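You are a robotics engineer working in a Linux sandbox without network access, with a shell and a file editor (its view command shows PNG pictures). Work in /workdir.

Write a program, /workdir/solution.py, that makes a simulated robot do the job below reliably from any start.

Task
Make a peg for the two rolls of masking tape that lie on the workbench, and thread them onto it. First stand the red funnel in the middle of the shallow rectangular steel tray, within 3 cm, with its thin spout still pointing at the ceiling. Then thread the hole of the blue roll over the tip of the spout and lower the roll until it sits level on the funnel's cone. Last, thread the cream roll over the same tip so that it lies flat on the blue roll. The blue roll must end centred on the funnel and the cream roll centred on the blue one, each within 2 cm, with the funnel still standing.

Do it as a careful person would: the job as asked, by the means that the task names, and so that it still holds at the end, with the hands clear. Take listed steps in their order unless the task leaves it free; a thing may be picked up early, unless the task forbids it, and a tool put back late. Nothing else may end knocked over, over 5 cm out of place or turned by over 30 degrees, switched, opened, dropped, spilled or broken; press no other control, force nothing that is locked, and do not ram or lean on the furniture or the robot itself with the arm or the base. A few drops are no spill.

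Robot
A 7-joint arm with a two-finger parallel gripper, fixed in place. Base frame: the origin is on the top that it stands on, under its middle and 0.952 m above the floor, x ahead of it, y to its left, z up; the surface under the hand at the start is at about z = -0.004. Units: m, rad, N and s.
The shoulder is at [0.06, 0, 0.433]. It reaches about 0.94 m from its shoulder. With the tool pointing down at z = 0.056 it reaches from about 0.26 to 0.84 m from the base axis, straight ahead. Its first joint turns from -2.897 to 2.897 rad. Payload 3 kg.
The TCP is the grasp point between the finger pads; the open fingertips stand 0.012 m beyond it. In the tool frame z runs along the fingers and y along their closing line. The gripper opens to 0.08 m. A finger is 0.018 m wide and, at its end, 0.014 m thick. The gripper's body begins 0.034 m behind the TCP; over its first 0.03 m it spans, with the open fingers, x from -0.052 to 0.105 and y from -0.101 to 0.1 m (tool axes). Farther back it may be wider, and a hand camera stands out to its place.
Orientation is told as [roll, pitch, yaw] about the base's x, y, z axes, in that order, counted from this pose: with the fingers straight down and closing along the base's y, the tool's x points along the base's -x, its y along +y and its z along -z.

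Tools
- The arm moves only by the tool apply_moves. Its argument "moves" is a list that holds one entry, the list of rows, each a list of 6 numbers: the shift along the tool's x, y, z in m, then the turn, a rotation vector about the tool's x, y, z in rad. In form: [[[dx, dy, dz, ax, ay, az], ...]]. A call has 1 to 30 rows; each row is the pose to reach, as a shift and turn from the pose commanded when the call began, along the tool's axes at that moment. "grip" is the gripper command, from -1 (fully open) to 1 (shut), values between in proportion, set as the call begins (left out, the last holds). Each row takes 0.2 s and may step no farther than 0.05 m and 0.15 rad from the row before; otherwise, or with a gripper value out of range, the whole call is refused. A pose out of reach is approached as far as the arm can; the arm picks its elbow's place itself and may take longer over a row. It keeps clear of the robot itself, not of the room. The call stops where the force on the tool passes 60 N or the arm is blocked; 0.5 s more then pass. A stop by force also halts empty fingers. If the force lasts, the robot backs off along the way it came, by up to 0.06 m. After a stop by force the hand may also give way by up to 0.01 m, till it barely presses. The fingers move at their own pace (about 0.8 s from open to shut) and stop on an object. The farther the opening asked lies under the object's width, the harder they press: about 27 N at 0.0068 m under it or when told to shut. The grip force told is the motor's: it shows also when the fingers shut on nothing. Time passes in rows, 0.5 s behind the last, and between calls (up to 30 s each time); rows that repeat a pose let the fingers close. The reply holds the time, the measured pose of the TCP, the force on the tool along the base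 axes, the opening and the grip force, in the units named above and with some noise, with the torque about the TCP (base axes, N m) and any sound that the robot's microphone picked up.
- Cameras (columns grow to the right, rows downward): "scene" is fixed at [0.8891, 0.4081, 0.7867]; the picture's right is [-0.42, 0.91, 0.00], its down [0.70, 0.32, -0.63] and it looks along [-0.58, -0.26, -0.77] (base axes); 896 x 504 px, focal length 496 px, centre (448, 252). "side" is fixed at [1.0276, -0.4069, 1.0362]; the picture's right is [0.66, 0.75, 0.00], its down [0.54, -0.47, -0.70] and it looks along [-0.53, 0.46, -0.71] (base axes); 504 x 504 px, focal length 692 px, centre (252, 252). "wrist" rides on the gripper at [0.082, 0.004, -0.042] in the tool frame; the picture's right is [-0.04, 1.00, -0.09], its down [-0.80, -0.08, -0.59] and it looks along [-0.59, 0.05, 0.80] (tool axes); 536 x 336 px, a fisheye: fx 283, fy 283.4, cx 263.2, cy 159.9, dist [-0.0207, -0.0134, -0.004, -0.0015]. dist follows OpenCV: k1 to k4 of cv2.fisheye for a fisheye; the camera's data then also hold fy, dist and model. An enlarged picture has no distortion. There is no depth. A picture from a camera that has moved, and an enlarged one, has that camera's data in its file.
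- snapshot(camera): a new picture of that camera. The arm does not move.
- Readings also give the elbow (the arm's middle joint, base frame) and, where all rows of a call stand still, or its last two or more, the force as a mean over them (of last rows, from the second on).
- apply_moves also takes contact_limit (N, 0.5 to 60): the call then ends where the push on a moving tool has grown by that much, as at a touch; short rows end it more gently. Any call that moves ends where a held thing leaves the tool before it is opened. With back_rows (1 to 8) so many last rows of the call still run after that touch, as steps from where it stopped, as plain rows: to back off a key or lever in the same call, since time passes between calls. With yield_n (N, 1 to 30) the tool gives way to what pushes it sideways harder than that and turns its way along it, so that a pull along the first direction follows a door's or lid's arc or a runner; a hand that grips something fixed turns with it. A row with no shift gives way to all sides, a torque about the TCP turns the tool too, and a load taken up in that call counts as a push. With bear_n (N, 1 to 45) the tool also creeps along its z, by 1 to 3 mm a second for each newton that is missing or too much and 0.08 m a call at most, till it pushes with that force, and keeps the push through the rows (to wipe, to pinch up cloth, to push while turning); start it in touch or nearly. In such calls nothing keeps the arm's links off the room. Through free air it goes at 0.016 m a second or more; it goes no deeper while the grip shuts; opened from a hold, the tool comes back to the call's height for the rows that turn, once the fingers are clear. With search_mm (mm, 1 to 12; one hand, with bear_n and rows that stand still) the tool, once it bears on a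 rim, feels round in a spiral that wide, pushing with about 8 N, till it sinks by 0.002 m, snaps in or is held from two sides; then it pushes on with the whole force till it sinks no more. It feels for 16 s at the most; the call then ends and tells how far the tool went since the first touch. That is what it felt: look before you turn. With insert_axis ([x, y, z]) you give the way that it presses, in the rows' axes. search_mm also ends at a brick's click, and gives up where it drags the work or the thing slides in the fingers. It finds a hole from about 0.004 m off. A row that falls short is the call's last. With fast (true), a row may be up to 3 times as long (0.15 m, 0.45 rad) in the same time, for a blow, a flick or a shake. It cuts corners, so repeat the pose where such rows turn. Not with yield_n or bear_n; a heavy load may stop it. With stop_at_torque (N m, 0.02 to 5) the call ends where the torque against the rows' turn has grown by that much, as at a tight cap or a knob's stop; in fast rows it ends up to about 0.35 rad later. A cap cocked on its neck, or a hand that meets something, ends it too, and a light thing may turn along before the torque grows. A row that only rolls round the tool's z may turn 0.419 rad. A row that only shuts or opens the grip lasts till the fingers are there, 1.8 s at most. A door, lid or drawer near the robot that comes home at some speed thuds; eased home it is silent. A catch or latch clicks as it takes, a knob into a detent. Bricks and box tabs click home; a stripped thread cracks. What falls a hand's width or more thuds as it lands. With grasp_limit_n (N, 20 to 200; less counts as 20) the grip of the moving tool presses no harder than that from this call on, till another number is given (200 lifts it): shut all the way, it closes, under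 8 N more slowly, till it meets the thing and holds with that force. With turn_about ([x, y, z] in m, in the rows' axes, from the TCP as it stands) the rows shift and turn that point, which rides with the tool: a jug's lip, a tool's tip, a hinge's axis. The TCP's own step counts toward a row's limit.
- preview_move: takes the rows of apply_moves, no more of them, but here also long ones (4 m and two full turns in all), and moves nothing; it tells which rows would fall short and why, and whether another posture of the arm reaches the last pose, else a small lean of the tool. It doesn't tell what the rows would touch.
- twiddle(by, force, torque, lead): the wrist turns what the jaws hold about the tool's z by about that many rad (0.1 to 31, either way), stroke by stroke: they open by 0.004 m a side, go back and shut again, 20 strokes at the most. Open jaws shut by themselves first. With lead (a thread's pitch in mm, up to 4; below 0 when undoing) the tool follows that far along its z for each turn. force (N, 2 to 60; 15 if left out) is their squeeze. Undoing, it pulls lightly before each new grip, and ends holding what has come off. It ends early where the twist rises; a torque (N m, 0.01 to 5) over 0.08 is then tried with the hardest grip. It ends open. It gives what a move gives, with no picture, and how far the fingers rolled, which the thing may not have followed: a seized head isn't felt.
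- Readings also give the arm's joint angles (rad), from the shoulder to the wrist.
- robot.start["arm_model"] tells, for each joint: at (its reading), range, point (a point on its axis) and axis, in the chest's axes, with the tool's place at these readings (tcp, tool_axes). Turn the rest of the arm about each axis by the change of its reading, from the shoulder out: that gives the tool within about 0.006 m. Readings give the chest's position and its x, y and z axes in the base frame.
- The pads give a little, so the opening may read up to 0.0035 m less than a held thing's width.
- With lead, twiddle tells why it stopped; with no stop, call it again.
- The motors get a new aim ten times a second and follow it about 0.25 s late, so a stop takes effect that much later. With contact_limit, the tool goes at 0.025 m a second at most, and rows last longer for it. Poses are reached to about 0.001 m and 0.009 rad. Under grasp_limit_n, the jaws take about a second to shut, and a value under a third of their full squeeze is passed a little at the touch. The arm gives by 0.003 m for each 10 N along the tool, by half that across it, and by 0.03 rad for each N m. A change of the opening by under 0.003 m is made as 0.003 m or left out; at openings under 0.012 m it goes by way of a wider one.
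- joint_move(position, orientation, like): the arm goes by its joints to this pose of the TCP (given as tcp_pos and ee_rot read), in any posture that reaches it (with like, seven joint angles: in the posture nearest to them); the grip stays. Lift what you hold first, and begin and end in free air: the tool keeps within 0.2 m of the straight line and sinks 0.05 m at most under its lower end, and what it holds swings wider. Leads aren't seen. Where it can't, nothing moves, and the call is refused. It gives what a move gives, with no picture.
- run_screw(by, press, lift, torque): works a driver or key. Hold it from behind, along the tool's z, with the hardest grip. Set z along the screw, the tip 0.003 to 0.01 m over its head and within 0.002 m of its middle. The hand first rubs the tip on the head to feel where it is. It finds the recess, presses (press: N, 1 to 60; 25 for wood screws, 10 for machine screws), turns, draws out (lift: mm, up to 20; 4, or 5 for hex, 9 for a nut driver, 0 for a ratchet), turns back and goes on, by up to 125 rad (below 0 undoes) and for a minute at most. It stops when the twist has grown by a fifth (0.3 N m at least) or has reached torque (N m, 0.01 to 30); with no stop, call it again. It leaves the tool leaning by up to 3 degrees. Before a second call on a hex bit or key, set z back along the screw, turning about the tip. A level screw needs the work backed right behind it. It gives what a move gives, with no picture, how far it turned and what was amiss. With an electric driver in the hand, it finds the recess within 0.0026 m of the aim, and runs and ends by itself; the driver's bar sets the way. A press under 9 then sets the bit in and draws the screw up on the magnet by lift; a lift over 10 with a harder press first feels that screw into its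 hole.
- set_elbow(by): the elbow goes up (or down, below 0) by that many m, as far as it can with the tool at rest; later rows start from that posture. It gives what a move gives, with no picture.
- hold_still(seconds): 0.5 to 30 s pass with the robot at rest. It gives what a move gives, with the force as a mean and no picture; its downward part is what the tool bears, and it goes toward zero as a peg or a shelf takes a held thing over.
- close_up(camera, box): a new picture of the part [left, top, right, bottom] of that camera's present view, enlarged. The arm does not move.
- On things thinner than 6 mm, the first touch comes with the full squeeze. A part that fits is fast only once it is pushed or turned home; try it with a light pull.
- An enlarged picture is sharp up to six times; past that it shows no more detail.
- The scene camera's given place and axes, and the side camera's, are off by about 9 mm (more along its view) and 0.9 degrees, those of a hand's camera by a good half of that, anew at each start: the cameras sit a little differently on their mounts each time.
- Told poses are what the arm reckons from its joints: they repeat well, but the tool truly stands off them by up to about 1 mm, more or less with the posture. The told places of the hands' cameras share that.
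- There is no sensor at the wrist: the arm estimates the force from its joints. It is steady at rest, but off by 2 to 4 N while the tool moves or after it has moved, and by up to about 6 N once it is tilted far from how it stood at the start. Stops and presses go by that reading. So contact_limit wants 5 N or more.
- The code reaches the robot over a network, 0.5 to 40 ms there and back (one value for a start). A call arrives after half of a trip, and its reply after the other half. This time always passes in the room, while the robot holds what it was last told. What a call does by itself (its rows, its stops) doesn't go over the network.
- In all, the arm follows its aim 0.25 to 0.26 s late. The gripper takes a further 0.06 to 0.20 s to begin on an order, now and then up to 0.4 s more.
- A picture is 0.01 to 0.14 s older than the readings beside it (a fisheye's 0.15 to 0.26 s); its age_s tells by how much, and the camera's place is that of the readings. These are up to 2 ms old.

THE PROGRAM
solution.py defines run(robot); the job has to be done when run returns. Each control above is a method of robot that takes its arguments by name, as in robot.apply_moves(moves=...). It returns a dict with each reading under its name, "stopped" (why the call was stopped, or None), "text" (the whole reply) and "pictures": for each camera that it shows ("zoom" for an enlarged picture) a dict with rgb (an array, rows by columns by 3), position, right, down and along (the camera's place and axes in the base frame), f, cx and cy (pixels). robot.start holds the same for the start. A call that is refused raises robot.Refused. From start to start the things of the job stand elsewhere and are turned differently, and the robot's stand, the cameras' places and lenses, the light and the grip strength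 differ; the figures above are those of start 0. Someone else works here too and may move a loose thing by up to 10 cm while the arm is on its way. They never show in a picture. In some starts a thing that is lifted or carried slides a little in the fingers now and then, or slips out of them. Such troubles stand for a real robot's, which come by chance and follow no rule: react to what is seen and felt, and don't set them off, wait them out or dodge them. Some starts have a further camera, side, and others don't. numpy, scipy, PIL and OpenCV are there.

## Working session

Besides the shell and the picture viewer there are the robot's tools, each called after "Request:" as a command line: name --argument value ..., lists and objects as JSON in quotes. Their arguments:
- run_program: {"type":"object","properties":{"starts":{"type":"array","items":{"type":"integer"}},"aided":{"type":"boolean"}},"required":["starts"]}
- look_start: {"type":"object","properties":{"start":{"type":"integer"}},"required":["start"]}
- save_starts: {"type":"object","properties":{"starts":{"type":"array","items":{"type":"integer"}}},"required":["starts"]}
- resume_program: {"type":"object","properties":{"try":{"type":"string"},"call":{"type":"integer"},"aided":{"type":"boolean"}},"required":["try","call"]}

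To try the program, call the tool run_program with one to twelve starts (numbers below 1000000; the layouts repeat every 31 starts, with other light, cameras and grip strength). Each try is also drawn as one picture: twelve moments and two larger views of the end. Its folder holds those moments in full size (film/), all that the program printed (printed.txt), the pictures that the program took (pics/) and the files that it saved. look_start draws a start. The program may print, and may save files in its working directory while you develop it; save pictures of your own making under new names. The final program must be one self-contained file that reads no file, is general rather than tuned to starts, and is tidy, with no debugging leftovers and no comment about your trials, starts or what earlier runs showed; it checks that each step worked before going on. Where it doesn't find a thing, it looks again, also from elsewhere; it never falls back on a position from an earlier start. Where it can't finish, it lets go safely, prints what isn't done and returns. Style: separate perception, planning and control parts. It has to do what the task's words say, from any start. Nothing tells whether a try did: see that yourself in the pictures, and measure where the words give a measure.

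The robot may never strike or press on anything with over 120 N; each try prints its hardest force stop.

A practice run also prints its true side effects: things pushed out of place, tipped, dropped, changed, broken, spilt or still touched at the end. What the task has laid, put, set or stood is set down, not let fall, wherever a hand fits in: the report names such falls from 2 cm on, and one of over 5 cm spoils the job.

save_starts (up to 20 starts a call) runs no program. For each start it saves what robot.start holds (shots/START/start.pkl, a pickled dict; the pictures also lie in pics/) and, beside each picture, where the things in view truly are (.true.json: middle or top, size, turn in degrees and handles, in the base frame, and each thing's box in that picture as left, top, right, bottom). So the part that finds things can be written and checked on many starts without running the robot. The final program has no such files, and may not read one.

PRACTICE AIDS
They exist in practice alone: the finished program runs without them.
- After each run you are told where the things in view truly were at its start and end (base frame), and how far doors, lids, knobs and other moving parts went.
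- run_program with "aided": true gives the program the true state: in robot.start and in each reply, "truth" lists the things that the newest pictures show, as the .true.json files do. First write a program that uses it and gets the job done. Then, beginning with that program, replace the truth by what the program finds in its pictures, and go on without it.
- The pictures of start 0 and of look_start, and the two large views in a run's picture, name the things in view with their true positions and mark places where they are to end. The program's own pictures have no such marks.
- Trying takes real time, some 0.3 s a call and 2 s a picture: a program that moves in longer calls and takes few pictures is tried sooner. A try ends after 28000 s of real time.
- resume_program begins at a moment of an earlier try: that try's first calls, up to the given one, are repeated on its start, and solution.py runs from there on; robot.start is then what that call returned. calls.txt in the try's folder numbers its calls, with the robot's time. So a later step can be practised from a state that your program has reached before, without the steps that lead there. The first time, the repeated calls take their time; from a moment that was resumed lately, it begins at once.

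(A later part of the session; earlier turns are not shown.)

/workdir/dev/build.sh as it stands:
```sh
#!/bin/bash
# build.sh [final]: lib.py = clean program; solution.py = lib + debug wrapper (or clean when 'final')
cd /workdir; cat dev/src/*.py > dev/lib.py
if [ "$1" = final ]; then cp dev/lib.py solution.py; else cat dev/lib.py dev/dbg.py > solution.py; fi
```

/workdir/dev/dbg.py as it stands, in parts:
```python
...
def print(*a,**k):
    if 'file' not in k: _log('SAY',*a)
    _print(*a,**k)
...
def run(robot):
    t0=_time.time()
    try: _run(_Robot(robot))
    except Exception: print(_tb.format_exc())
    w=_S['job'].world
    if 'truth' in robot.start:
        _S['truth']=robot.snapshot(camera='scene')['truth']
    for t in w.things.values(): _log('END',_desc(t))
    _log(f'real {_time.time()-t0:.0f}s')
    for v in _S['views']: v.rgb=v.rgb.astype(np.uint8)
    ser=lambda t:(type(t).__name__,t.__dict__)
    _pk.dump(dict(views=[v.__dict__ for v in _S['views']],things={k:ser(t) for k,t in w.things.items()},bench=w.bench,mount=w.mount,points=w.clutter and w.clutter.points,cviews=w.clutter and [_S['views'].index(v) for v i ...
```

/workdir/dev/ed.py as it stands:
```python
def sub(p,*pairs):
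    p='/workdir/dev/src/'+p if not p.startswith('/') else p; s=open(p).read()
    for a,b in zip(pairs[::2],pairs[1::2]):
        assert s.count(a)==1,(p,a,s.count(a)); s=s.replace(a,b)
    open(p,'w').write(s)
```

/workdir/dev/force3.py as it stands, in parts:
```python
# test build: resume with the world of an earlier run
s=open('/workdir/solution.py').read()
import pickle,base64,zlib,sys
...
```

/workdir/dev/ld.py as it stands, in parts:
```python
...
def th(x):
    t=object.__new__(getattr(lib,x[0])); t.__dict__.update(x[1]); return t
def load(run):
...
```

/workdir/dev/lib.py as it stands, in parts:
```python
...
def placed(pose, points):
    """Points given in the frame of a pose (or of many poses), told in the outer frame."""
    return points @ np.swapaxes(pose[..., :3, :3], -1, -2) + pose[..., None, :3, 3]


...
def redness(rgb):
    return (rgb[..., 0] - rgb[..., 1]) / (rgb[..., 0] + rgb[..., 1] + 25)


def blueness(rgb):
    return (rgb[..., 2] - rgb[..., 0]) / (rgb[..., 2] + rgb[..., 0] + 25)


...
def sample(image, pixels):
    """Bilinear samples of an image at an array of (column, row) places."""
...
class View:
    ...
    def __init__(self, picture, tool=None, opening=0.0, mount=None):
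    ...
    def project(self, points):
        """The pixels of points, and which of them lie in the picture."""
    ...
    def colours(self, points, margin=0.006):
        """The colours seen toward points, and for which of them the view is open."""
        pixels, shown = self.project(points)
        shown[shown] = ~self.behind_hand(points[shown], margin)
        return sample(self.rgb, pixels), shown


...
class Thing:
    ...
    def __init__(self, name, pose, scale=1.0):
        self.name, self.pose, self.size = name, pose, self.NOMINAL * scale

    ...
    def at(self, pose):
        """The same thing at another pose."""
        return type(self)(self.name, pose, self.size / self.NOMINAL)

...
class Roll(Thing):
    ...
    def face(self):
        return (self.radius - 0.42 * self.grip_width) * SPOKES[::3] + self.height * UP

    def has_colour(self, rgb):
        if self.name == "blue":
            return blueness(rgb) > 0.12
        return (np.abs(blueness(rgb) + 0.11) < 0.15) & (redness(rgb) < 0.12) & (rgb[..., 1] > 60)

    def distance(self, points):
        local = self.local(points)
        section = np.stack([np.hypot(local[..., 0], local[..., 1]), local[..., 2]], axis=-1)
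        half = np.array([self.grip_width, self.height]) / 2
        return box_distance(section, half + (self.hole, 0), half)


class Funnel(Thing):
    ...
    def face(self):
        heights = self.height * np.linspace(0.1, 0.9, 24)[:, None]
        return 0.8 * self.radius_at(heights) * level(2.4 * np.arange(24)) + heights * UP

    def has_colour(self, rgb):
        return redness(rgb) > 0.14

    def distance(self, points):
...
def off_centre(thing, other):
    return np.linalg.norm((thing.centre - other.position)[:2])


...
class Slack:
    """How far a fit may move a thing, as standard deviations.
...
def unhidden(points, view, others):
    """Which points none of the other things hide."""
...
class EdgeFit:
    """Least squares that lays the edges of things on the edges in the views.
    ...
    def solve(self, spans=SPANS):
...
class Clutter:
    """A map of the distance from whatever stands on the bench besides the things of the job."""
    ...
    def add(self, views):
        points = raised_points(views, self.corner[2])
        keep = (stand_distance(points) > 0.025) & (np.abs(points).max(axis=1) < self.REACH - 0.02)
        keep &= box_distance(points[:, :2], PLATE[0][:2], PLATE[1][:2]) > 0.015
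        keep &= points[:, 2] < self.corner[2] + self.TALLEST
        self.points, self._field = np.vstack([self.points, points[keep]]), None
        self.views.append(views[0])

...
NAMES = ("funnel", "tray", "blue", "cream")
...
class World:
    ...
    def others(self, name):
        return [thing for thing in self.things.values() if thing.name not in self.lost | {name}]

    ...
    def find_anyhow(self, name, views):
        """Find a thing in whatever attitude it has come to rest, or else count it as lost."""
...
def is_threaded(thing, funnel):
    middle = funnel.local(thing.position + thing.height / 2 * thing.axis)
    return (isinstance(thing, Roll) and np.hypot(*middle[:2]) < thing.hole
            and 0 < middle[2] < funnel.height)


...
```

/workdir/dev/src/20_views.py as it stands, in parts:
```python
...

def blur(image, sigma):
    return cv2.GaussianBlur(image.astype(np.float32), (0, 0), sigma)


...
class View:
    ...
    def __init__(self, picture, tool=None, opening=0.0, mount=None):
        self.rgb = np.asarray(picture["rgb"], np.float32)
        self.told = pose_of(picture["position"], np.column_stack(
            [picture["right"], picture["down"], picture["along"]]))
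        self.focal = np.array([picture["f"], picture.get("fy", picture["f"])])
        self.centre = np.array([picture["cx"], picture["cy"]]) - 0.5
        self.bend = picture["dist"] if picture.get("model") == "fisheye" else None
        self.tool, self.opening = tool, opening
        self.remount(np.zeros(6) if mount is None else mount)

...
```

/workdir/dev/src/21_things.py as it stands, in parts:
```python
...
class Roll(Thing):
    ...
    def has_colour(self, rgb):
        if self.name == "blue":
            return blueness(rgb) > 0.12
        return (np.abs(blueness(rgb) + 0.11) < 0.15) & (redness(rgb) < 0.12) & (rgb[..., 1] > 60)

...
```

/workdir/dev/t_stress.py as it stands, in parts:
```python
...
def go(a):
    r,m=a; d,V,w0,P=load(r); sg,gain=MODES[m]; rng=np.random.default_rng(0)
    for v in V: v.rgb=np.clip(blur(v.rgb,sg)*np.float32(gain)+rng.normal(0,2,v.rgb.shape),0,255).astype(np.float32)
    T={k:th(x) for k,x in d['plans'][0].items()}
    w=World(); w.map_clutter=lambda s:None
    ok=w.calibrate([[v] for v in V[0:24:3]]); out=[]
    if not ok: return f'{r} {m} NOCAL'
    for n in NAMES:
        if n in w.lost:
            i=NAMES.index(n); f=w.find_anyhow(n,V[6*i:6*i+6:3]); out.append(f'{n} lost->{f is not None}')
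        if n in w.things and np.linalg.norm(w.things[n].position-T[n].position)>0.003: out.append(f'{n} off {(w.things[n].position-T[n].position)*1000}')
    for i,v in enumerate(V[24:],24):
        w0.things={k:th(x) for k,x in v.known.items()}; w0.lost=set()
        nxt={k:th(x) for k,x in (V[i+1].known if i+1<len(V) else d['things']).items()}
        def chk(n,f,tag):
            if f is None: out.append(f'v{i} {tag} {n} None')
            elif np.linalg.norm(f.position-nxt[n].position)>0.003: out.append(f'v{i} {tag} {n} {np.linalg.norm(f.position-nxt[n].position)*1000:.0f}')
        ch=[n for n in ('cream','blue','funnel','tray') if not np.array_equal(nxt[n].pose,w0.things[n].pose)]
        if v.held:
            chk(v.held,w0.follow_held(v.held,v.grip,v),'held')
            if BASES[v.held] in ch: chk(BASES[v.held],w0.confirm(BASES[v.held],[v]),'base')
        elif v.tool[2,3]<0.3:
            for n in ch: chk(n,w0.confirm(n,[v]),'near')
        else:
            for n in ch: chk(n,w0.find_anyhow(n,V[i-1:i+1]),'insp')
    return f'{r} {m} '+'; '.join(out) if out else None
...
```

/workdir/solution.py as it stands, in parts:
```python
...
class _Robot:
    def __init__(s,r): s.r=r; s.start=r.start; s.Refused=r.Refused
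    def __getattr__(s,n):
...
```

```bash
cd /workdir; cat > /tmp/c.py <<'E'
import sys,os; sys.path.insert(0,'dev')
from ld import *
seen=set()
for r in sorted(glob.glob('runs/0[12][0-9]_*/dbg.pkl'))[::-1]:
    r=r.split('/')[1]; s=r.split('start')[1]
    if s in seen or int(r[:3])<14 or r[:3] in('021','023'): continue
    seen.add(s); d,V,w,P=load(r); out={n:[] for n in NAMES}
    for i,v in enumerate(V):
        if not hasattr(v,'known') or not d['plans']: continue
        T={k:th(x) for k,x in (d['plans'][0] if i<24 else v.known).items()}
        if v.held: T[v.held]=T[v.held].at(v.tool@np.linalg.inv(v.grip))
        for n,t in T.items():
            p=placed(t.pose,t.face()); c,sh=v.colours(p); sh&=unhidden(p,v,[o for o in T.values() if o is not t])
            if sh.sum()>8 and (n=='tray' or t.has_colour(c[sh]).mean()>0.1): out[n].append((np.median(blueness(c[sh])),np.median(redness(c[sh])),np.median(c[sh][:,1]),t.has_colour(c[sh]).mean()))
    if not all(out.values()): continue
    f=lambda n,k:'%.2f/%.2f/%.2f'%tuple(np.percentile(np.array(out[n])[:,k],(0,50,100)))
    print(s,'cream B',f('cream',0),'R',f('cream',1),'G%.0f'%min(x[2] for x in out['cream']),'sh%.2f'%min(x[3] for x in out['cream']),'| blue %.2f sh%.2f'%(min(x[0] for x in out['blue']),min(x[3] for x in out['blue'])),'| red %.2f'%min(x[1] for x in out['funnel']),'| tray B%.2f R%.2f'%tuple(np.median(out['tray'],axis=0)[:2]))
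E
python /tmp/c.py
```

```text
81 cream B -0.13/-0.12/-0.11 R 0.06/0.08/0.08 G151 sh1.00 | blue 0.18 sh0.65 | red 0.43 | tray B-0.09 R0.07
80 cream B -0.32/-0.03/-0.02 R -0.01/-0.01/0.30 G27 sh0.46 | blue 0.34 sh0.67 | red 0.02 | tray B0.02 R-0.02
79 cream B -0.10/-0.09/-0.08 R 0.02/0.02/0.02 G145 sh1.00 | blue -0.06 sh0.12 | red 0.20 | tray B-0.04 R0.01
78 cream B -0.12/-0.11/-0.03 R 0.00/0.06/0.06 G163 sh1.00 | blue -0.09 sh0.12 | red 0.09 | tray B-0.07 R0.05
77 cream B -0.12/-0.12/-0.11 R 0.06/0.06/0.06 G132 sh1.00 | blue 0.20 sh0.65 | red 0.42 | tray B-0.07 R0.05
76 cream B -0.07/-0.07/-0.06 R -0.00/-0.00/0.00 G167 sh0.75 | blue 0.23 sh0.75 | red 0.37 | tray B-0.03 R-0.01
75 cream B -0.13/-0.12/-0.12 R 0.02/0.02/0.02 G168 sh1.00 | blue 0.24 sh0.82 | red 0.05 | tray B-0.08 R0.01
74 cream B -0.06/-0.06/-0.05 R -0.02/-0.02/-0.01 G142 sh1.00 | blue 0.28 sh0.88 | red 0.34 | tray B-0.01 R-0.03
73 cream B -0.18/-0.15/-0.09 R 0.01/0.08/0.10 G67 sh0.62 | blue 0.18 sh0.61 | red 0.38 | tray B-0.12 R0.09
72 cream B -0.13/-0.13/-0.12 R 0.03/0.03/0.04 G178 sh1.00 | blue 0.26 sh0.65 | red 0.37 | tray B-0.08 R0.03
71 cream B -0.08/-0.07/-0.07 R 0.01/0.02/0.02 G124 sh1.00 | blue 0.25 sh0.74 | red 0.08 | tray B-0.03 R0.01
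70 cream B -0.09/-0.09/-0.08 R 0.03/0.03/0.04 G127 sh1.00 | blue 0.07 sh0.30 | red 0.31 | tray B-0.05 R0.02
69 cream B -0.03/-0.03/-0.02 R -0.02/-0.02/-0.01 G166 sh1.00 | blue 0.26 sh0.71 | red 0.37 | tray B0.01 R-0.02
68 cream B -0.18/-0.16/-0.15 R 0.06/0.07/0.08 G135 sh1.00 | blue 0.15 sh0.58 | red 0.44 | tray B-0.12 R0.06
67 cream B -0.08/-0.08/-0.06 R 0.00/0.02/0.02 G188 sh1.00 | blue 0.03 sh0.39 | red 0.34 | tray B-0.03 R0.01
66 cream B -0.09/-0.05/-0.04 R 0.04/0.05/0.07 G127 sh1.00 | blue 0.06 sh0.39 | red 0.33 | tray B-0.00 R0.03
65 cream B -0.09/-0.08/-0.08 R 0.06/0.06/0.06 G133 sh1.00 | blue 0.32 sh0.86 | red 0.46 | tray B-0.03 R0.04
64 cream B -0.08/-0.08/-0.08 R 0.02/0.03/0.03 G174 sh1.00 | blue 0.25 sh0.78 | red 0.39 | tray B-0.04 R0.01
63 cream B -0.11/-0.10/-0.09 R 0.05/0.06/0.06 G123 sh1.00 | blue 0.21 sh0.75 | red 0.41 | tray B-0.05 R0.04
62 cream B -0.10/-0.09/-0.08 R 0.07/0.07/0.07 G131 sh1.00 | blue 0.25 sh0.74 | red 0.44 | tray B-0.04 R0.06
44 cream B -0.10/-0.10/-0.09 R 0.02/0.02/0.02 G145 sh1.00 | blue 0.16 sh0.59 | red 0.15 | tray B-0.05 R0.00
34 cream B -0.13/-0.13/-0.10 R 0.04/0.05/0.07 G41 sh0.25 | blue 0.17 sh0.61 | red 0.07 | tray B-0.08 R0.04
50 cream B -0.16/-0.16/-0.11 R 0.04/0.07/0.08 G57 sh0.42 | blue -0.08 sh0.47 | red 0.45 | tray B-0.10 R0.06
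46 cream B -0.03/-0.02/0.01 R -0.04/-0.04/-0.02 G44 sh0.17 | blue 0.31 sh1.00 | red 0.31 | tray B0.02 R-0.05
38 cream B -0.12/-0.11/-0.06 R 0.04/0.04/0.06 G55 sh0.46 | blue 0.28 sh0.87 | red 0.39 | tray B-0.04 R0.02
17 cream B -0.09/-0.08/-0.05 R 0.04/0.04/0.05 G50 sh0.21 | blue 0.24 sh0.78 | red 0.08 | tray B-0.04 R0.03
16 cream B -0.09/-0.09/-0.03 R 0.00/0.05/0.07 G60 sh0.38 | blue -0.10 sh0.20 | red 0.04 | tray B-0.04 R0.04
18 cream B -0.59/-0.08/-0.07 R 0.01/0.02/0.54 G17 sh0.17 | blue 0.26 sh0.75 | red 0.06 | tray B-0.03 R0.01
13 cream B -0.08/-0.08/-0.03 R 0.01/0.04/0.06 G58 sh0.50 | blue -0.04 sh0.25 | red 0.37 | tray B-0.02 R0.03
7 cream B -0.10/-0.09/-0.08 R 0.01/0.02/0.03 G188 sh1.00 | blue -0.05 sh0.12 | red 0.40 | tray B-0.05 R0.02
19 cream B -0.04/-0.03/-0.03 R 0.05/0.05/0.05 G164 sh1.00 | blue 0.01 sh0.17 | red 0.47 | tray B0.01 R0.04
15 cream B -0.15/-0.13/-0.11 R 0.05/0.06/0.08 G156 sh1.00 | blue 0.26 sh0.74 | red 0.36 | tray B-0.04 R0.03
8 cream B -0.08/-0.08/-0.07 R 0.00/0.00/0.01 G159 sh1.00 | blue 0.25 sh0.67 | red 0.30 | tray B-0.03 R-0.01
6 cream B -0.11/-0.02/0.00 R 0.00/0.00/0.02 G162 sh1.00 | blue -0.02 sh0.35 | red 0.26 | tray B-0.05 R0.00
4 cream B -0.04/-0.03/-0.03 R -0.00/-0.00/0.00 G151 sh0.71 | blue 0.29 sh0.87 | red 0.32 | tray B0.03 R-0.01
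14 cream B -0.09/-0.08/-0.07 R 0.02/0.02/0.02 G147 sh1.00 | blue -0.04 sh0.21 | red 0.39 | tray B-0.03 R0.01
12 cream B -0.09/-0.09/-0.07 R 0.02/0.02/0.04 G44 sh0.17 | blue 0.23 sh0.57 | red 0.30 | tray B-0.05 R0.01
```

```bash
cd /workdir && cat > /tmp/c.py <<'E'
import sys,os; sys.path.insert(0,'dev')
from ld import *
def tint_hand(v):
    p=placed(v.tool,np.array([(0.018,y,z) for y in np.linspace(-0.09,0.09,37) for z in (-0.038,-0.042,-0.046)]))
    px,sh=v.project(p); return np.median(sample(v.rgb,px)[sh],axis=0),sh.sum()
def tint_any(rgb):
    c=rgb[::4,::4].reshape(-1,3); c=c[(np.abs(redness(c))<0.18)&(np.abs(blueness(c))<0.25)&(c.max(1)<250)]
    return np.median(c[c[:,1]>=np.percentile(c[:,1],85)],axis=0)
for r in sorted(glob.glob('runs/02[45]_*/dbg.pkl')):
    r=r.split('/')[1]; d,V,w,P=load(r)
    H=np.array([tint_hand(v)[0] for v in V]); A=np.array([tint_any(v.rgb) for v in V])
    cr=[];bl=[]
    for i,v in enumerate(V):
        T={k:th(x) for k,x in (d['plans'][0] if i<24 else v.known).items()}
        if v.held: T[v.held]=T[v.held].at(v.tool@np.linalg.inv(v.grip))
        for n in('cream','blue'):
            t=T[n]; p=placed(t.pose,t.face()); c,sh=v.colours(p); sh&=unhidden(p,v,[o for o in T.values() if o is not t])
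            if sh.sum()>8 and np.linalg.norm(v.position-t.position)<0.3:
                (cr if n=='cream' else bl).append((np.median(blueness(c[sh])),np.median(redness(c[sh])),t.has_colour(c[sh]).mean()))
    f=lambda x:'%.3f±%.3f'%(np.median(x),np.std(x))
    print(r[-2:],tint_hand(V[0])[1],'G%.0f'%H[:,1].min(),'hand B',f(blueness(H)),'R',f(redness(H)),'| any B',f(blueness(A)),'R',f(redness(A)),'| cream',np.median(cr,0)[:2],'blue',np.min(bl,0)[::2])
E
python /tmp/c.py
```

```text
62 2 G116 hand B -0.014±0.011 R 0.052±0.005 | any B -0.048±0.017 R 0.064±0.010 | cream [-0.085  0.069] blue [0.247 1.   ]
63 0 Gnan hand B nan±nan R nan±nan | any B -0.052±0.019 R 0.044±0.009 | cream [-0.103  0.058] blue [0.244 1.   ]
64 3 G88 hand B -0.015±0.005 R 0.006±0.003 | any B -0.046±0.011 R 0.023±0.005 | cream [-0.08   0.025] blue [0.3 1. ]
65 0 Gnan hand B nan±nan R nan±nan | any B -0.021±0.022 R 0.043±0.007 | cream [-0.089  0.057] blue [0.366 1.   ]
66 2 G77 hand B 0.012±0.024 R 0.031±0.014 | any B -0.011±0.018 R 0.044±0.008 | cream [-0.051  0.05 ] blue [0.369 1.   ]
67 3 G108 hand B -0.007±0.003 R 0.004±0.003 | any B -0.030±0.011 R 0.014±0.004 | cream [-0.075  0.021] blue [0.31 1.  ]
68 23 G117 hand B -0.101±0.008 R 0.056±0.006 | any B -0.113±0.015 R 0.061±0.006 | cream [-0.175  0.075] blue [0.235 1.   ]
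69 0 Gnan hand B nan±nan R nan±nan | any B 0.020±0.018 R -0.020±0.008 | cream [-0.028 -0.013] blue [0.316 1.   ]
70 0 Gnan hand B nan±nan R nan±nan | any B -0.055±0.014 R 0.032±0.006 | cream [-0.089  0.033] blue [0.258 1.   ]
71 7 G83 hand B -0.012±0.012 R 0.006±0.006 | any B -0.043±0.015 R 0.019±0.009 | cream [-0.072  0.015] blue [0.291 1.   ]
72 0 Gnan hand B nan±nan R nan±nan | any B -0.074±0.021 R 0.031±0.009 | cream [-0.131  0.036] blue [0.274 1.   ]
73 0 Gnan hand B nan±nan R nan±nan | any B -0.122±0.019 R 0.089±0.010 | cream [-0.156  0.085] blue [0.243 1.   ]
74 17 G98 hand B 0.004±0.015 R -0.029±0.005 | any B -0.007±0.018 R -0.023±0.007 | cream [-0.06  -0.018] blue [0.348 1.   ]
75 0 Gnan hand B nan±nan R nan±nan | any B -0.073±0.022 R 0.015±0.007 | cream [-0.127  0.021] blue [0.259 1.   ]
76 5 G129 hand B 0.001±0.003 R -0.019±0.003 | any B -0.030±0.019 R -0.005±0.008 | cream [-0.069 -0.001] blue [0.311 1.   ]
77 0 Gnan hand B nan±nan R nan±nan | any B -0.072±0.018 R 0.053±0.006 | cream [-0.117  0.059] blue [0.279 1.   ]
78 0 Gnan hand B nan±nan R nan±nan | any B -0.061±0.015 R 0.050±0.007 | cream [-0.112  0.056] blue [0.284 1.   ]
79 0 Gnan hand B nan±nan R nan±nan | any B -0.047±0.019 R 0.021±0.008 | cream [-0.098  0.022] blue [0.29 1.  ]
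80 1 G91 hand B 0.056±0.019 R -0.028±0.010 | any B 0.040±0.020 R -0.022±0.008 | cream [-0.026 -0.007] blue [0.382 1.   ]
81 0 Gnan hand B nan±nan R nan±nan | any B -0.087±0.027 R 0.076±0.006 | cream [-0.131  0.083] blue [0.245 1.   ]
numpy/_core/fromnumeric.py:3860: RuntimeWarning: Mean of empty slice.
  return _methods._mean(a, axis=axis, dtype=dtype,
numpy/_core/_methods.py:136: RuntimeWarning: invalid value encountered in divide
  ret = um.true_divide(
```

```bash
cd /workdir && cat dev/t_spot.py; (OMP_NUM_THREADS=1 timeout 500 python dev/t_spot.py > /tmp/spot_old.txt 2>&1; tail -45 /tmp/spot_old.txt | cut -c1-200)
```

```text
import sys,json,pickle,time,os; sys.path.insert(0,'dev')
from lib import *
np.set_printoptions(precision=3,suppress=True,linewidth=200)
def truth(s):
    T=json.load(open(f'shots/{s%31}/pics/000_scene.true.json'))['things']; f=T[0]; y=np.radians(f['yaw'])
    return dict(funnel=np.array(f['centre'][:2])-(f['size'][0]-f['size'][1])/2*np.array([np.cos(y),np.sin(y)]),tray=np.array(T[1]['top'][:2]),blue=np.array(T[2]['centre'][:2]),cream=np.array(T[3]['centre'][:2])),T
if __name__=='__main__':
  for s in sorted(map(int,os.listdir('shots'))):
    d=pickle.load(open(f'shots/{s}/start.pkl','rb')); tr,_=truth(s); out=f'{s:3d}'; t0=time.time()
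    for cam in('scene','side'):
        P=PlanView(View(d['pictures'][cam]),-0.005)
        for k,c in dict(funnel=P.funnels(),tray=P.trays(),blue=P.rolls('blue'),cream=P.rolls('cream')).items():
            good=[x[0] for x in c if np.linalg.norm(x[1][:2]-tr[k])<0.085]; bad=[x[0] for x in c if np.linalg.norm(x[1][:2]-tr[k])>=0.085]
            g=max(good+[0]);b=max(bad+[0]); out+=f' {k[0]}{g*100:3.0f}/{b*100:2.0f}'+('!' if b>=g-0.05 else ' ')
        out+=' |'
    print(out,f'{time.time()-t0:.1f}')
  0 f 94/60  t100/55  b 94/43  c 96/54  | f 94/56  t100/67  b 90/36  c 99/60  | 1.6
  1 f 93/ 0  t 97/51  b 99/36  c100/59  | f 93/69  t 99/49  b 98/66  c100/57  | 1.6
  2 f 94/ 0  t 99/48  b 99/48  c 99/46  | f 96/ 0  t 92/48  b 99/36  c 99/44  | 1.6
  3 f 92/63  t100/56  b 89/40  c 99/56  | f 76/56  t 88/40  b 79/50  c 97/49  | 1.6
  4 f 95/ 0  t 98/59  b 91/ 0  c 99/41  | f 95/ 0  t100/44  b 89/ 0  c 99/42  | 1.7
  5 f 94/ 0  t 98/49  b 98/ 0  c 95/ 0  | f 92/ 0  t 96/43  b 92/ 0  c 94/39  | 1.7
  6 f 87/ 0  t 92/41  b 87/ 0  c 93/47  | f 93/ 0  t 99/43  b 93/ 0  c 97/51  | 1.7
  7 f 97/55  t 94/51  b 97/ 0  c 94/48  | f 97/ 0  t 94/63  b 98/ 0  c 96/57  | 1.6
  8 f 98/70  t 95/48  b 99/42  c 98/49  | f 90/ 0  t 99/48  b 99/ 0  c 99/49  | 1.6
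  9 f 91/58  t 99/43  b 96/ 0  c 97/39  | f 89/65  t100/44  b 88/46  c100/63  | 1.6
 10 f 90/ 0  t 99/79  b 94/52  c 99/66  | f 96/ 0  t 98/40  b 95/ 0  c 92/37  | 1.6
 11 f 98/ 0  t 96/51  b 98/ 0  c 94/39  | f 97/ 0  t 99/53  b 96/38  c 97/56  | 1.6
 12 f 94/65  t 99/55  b 98/46  c 99/55  | f 96/ 0  t 99/46  b 97/37  c 99/52  | 1.7
 13 f 90/64  t 99/46  b 90/ 0  c 99/48  | f 94/ 0  t 95/49  b 93/ 0  c 99/40  | 1.7
 14 f 94/ 0  t 97/54  b 98/ 0  c 97/47  | f 83/ 0  t 98/50  b 98/64  c 98/51  | 1.6
 15 f 97/63  t 99/49  b 95/39  c 99/64  | f 93/ 0  t 98/53  b 93/ 0  c 99/41  | 1.7
 16 f 93/62  t 97/47  b 98/38  c 99/51  | f 97/65  t 95/58  b 99/57  c 97/49  | 1.7
 17 f 96/64  t 99/50  b 99/ 0  c100/45  | f 97/62  t 99/51  b 99/37  c 99/54  | 1.6
 18 f 96/73  t100/50  b 92/42  c 99/59  | f 92/62  t 98/46  b 93/ 0  c 97/40  | 1.6
 19 f 97/68  t 97/53  b 87/50  c 99/55  | f 95/ 0  t 89/46  b 91/ 0  c 99/50  | 1.6
 31 f 93/ 0  t100/42  b 89/ 0  c 92/43  | f 96/ 0  t 99/39  b 92/ 0  c 71/44  | 1.6
 32 f 95/66  t 98/47  b 99/48  c100/48  | f 95/67  t 97/53  b 98/41  c 99/58  | 1.6
 33 f 94/ 0  t 94/47  b 98/ 0  c 98/45  | f 95/58  t 98/44  b 97/ 0  c 99/50  | 1.6
 34 f 92/70  t100/44  b 88/36  c 98/48  | f 94/ 0  t100/60  b 85/36  c 98/61  | 1.6
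 35 f 91/ 0  t 89/54  b 94/ 0  c 99/60  | f 88/ 0  t 97/44  b 92/ 0  c 97/48  | 1.6
 36 f 96/63  t 99/59  b 97/62  c100/57  | f 93/ 0  t 99/45  b 94/ 0  c 99/56  | 1.6
 37 f 91/ 0  t 99/51  b 96/39  c 98/69  | f 97/ 0  t100/47  b 89/ 0  c 98/50  | 1.6
 38 f 80/59  t 99/49  b 98/45  c 99/63  | f 94/ 0  t 93/46  b 98/ 0  c 94/50  | 1.6
 39 f 94/68  t 92/57  b 99/40  c 96/55  | f 97/ 0  t 98/57  b 99/ 0  c 98/43  | 1.6
 40 f 92/74  t100/45  b 93/57  c 99/64  | f 92/58  t100/47  b 92/ 0  c 94/49  | 1.6
 41 f 94/53  t 88/40  b 97/ 0  c 99/38  | f 91/ 0  t 99/50  b 93/ 0  c 99/51  | 1.6
 42 f 79/68  t 94/66  b 98/36  c 97/54  | f 95/ 0  t 89/49  b 98/ 0  c 96/37  | 1.7
 43 f 90/ 0  t 91/38  b 89/ 0  c 99/46  | f 95/ 0  t100/47  b 96/ 0  c 99/43  | 1.6
 44 f 97/ 0  t 82/39  b 84/ 0  c 93/ 0  | f 98/87  t 89/48  b 93/43  c 96/62  | 1.6
 45 f 96/ 0  t 99/50  b 99/ 0  c 99/48  | f 96/ 0  t 99/44  b 98/ 0  c 97/38  | 1.6
 46 f 95/ 0  t 97/46  b 95/ 0  c 99/44  | f 96/65  t100/48  b 94/ 0  c 99/53  | 1.7
 47 f 93/ 0  t 94/48  b 97/41  c 98/62  | f 97/62  t 97/54  b 98/39  c 98/63  | 1.7
 48 f 98/ 0  t 99/68  b 99/ 0  c 99/56  | f 97/68  t100/46  b 98/45  c100/55  | 1.7
 49 f 97/66  t100/64  b 84/37  c 98/63  | f 92/67  t 98/48  b 85/42  c 99/63  | 1.6
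 50 f 75/60  t 99/52  b 82/47  c 98/54  | f 93/ 0  t 99/56  b 92/41  c 99/66  | 1.6
```

```bash
cd /workdir && cp -r dev/src dev/src_025 && python - <<'E'
import sys; sys.path.insert(0,'dev')
from ed import sub
sub('20_views.py','''def blur(image, sigma):''','''def balanced(rgb):
    """A picture without its colour cast, which the brightest greyish parts tell."""
    colours = rgb[::4, ::4].reshape(-1, 3)
    greys = colours[(np.abs(redness(colours)) < 0.18) & (np.abs(blueness(colours)) < 0.27)
                    & (colours.max(axis=1) < 250)]
    if len(greys) < 100:
        return rgb
    white = np.median(greys[greys[:, 1] >= np.percentile(greys[:, 1], 85)], axis=0) + 5
    return rgb * (white.mean() / white)


def blur(image, sigma):''','''self.rgb = np.asarray(picture["rgb"], np.float32)''','''self.rgb = balanced(np.asarray(picture["rgb"], np.float32))''')
sub('21_things.py',"np.abs(blueness(rgb) + 0.11) < 0.15","np.abs(blueness(rgb) + 0.07) < 0.15")
sub('/workdir/dev/t_stress.py',"v.rgb=np.clip(blur(v.rgb,sg)*np.float32(gain)+rng.normal(0,2,v.rgb.shape),0,255).astype(np.float32)","v.rgb=balanced(np.clip(blur(v.rgb,sg)*np.float32(gain)+rng.normal(0,2,v.rgb.shape),0,255).astype(np.float32))",
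"elif np.linalg.norm(f.position-nxt[n].position)>0.003:","elif (0.025 if tag in('held','near') else 9)>np.linalg.norm(f.position-nxt[n].position)>0.003:")
sub('/workdir/dev/dbg.py',"v.rgb=v.rgb.astype(np.uint8)","v.rgb=np.clip(v.rgb,0,255).astype(np.uint8)")
E
dev/build.sh; OMP_NUM_THREADS=1 OPENBLAS_NUM_THREADS=1 timeout 400 python dev/t_stress.py warm cold; python dev/t_spot.py > /tmp/spot_new.txt; python - <<'E'
import re,numpy as np
for f in('old','new'):
    A=np.array([[(int(a),int(b)) for a,b in re.findall(r'[ftbc] *(\d+)/ *(\d+)',l)] for l in open(f'/tmp/spot_{f}.txt')])
    print(f,A[...,0].min(0),A[...,1].max(0),(A[...,0]-A[...,1]).min(0))
E
```

```text
024_start66 warm v34 base funnel 4
024_start68 warm v35 base funnel 4; v37 insp funnel 3; v44 insp funnel 7
025_start73 warm v32 near blue None; v33 held blue None; v45 held cream None
025_start75 warm v40 held blue None
024_start66 cold v34 base funnel 4
024_start68 cold v35 base funnel 4; v37 insp funnel 4; v44 insp funnel 7
old [75 82 82 92 76 88 79 71] [74 79 62 69 87 67 66 66] [11 20 35 29 11 31 29 27]
new [75 84 85 92 74 88 80 71] [74 79 62 69 87 67 69 66] [ 9 20 35 29 11 31 28 27]
```

```bash
cd /workdir && cat > dev/t_cov.py <<'E'
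import sys,os; sys.path.insert(0,'dev')
from ld import *
from multiprocessing import Pool
cv2.setNumThreads(1)
def go(r):
    d,V,w0,P=load(r); out=[]
    for sg in (0.01,0.8):
      for v in V[24:]: v.rgb=balanced(blur(v.rgb,sg))
      for i,v in enumerate(V[24:],24):
        w0.things={k:th(x) for k,x in v.known.items()}; w0.lost=set()
        nxt={k:th(x) for k,x in (V[i+1].known if i+1<len(V) else d['things']).items()}
        ch=[n for n in ('cream','blue','funnel','tray') if not np.array_equal(nxt[n].pose,w0.things[n].pose)]
        if v.held or v.tool[2,3]<0.3 or 'funnel' not in ch or not is_threaded(nxt['blue'],nxt['funnel']): continue
        for n in ch: w0.find_anyhow(n,V[i-1:i+1])
        T=w0.things; s=''
        for n in('funnel','blue'):
            f=EdgeFit([T[n]],[Slack()],V[i-1:i+1],w0.others(n)).solve((0.002,)); s+=f"[{f.agreeing.sum():.0f}/{f.expected.sum():.0f}]"
        out.append(f"{off_centre(T['blue'],T['funnel'])*1000:.0f}{s}{w0.lost or ''}")
      out.append('|')
    return r[-2:]+' '+' '.join(out)
if __name__=='__main__':
    R=[os.path.basename(r) for r in sorted(glob.glob('runs/02[45]_*'))]
    with Pool(2) as p:
        for s in p.imap(go,R): print(s,flush=True)
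E
OMP_NUM_THREADS=1 OPENBLAS_NUM_THREADS=1 python dev/t_cov.py
```

```text
62 1[106/121][401/411] 0[95/122][59/63] | 1[107/121][400/409] 0[95/122][56/60] |
63 1[110/121][403/407] 0[104/122][60/64] | 1[109/122][401/407] 1[104/123][59/63] |
64 1[106/118][392/410] 0[105/119][55/62] | 1[105/118][388/410] 0[103/119][53/62] |
65 1[112/122][400/404] 1[112/122][58/61] | 1[110/122][397/404] 1[110/123][58/61] |
66 2[52/65][398/408] 2[53/65][395/406] 1[55/65][59/81] | 2[51/65][386/409] 2[53/65][389/406] 1[54/65][57/81] |
67 1[112/125][392/405] 1[107/126][55/61] | 1[112/125][387/405] 1[108/126][54/60] |
68 3[52/61][391/409] 2[46/61][66/95] | 4[51/66][387/409] 1[47/62][61/93] |
69 1[103/119][398/407] 1[101/119][67/87] | 1[101/119][394/408] 1[106/125][63/87]{'tray'} |
70 2[104/118][394/407] 1[104/120][60/79] | 2[101/118][392/407] 1[102/120][59/79] |
71 0[108/123][403/408] 0[111/124][57/61] | 1[107/123][402/408] 0[110/124][56/60] |
72 3[111/126][404/407] 0[110/124][400/404] 0[109/125][58/60] | 3[109/126][401/407] 0[108/124][400/404] 0[108/125][57/60] |
73 3[93/110][382/408] 0[100/111][386/410] 1[98/112][59/62] | 3[90/110][348/408] 0[99/111][358/410] 1[100/112][58/62] |
74 1[112/121][404/411] 1[110/121][77/93] | 1[109/121][403/411] 1[109/121][74/95] |
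75 1[113/127][386/403] 1[106/126][82/98] | 1[113/127][365/403] 1[103/126][75/97] |
76 0[110/122][402/411] 1[110/123][68/69] | 0[109/122][400/411] 0[109/123][65/69] |
77 1[109/125][399/405] 0[110/125][73/91] | 1[107/124][396/404] 0[113/125][69/91] |
78 1[110/123][399/409] 0[108/122][59/62] | 1[103/119][396/409] 0[107/122][58/62] |
79 4[99/113][401/407] 1[102/116][401/407] 0[102/117][62/67] | 4[97/113][399/407] 1[101/116][396/407] 0[101/117][59/66] |
80 1[109/121][404/409] 1[110/122][75/86] | 1[108/121][404/410] 1[108/122][72/85] |
81 2[103/121][396/407] 0[104/121][70/86] | 2[101/121][388/406] 0[103/121][69/86] |
```

```bash
cd /workdir && python - <<'E'
import sys; sys.path.insert(0,'dev')
from lib import *
c=Clutter(0.0); print(c.distance(np.array([[0.5,0,0.1]])))
s=open('solution.py').read()
a="def __init__(s,r): s.r=r; s.start=r.start; s.Refused=r.Refused"
assert a in s
open('solution.py','w').write(s.replace(a,a+"; s.start['pictures'].pop('side',None)"))
E
```

```text
[0.075]
```

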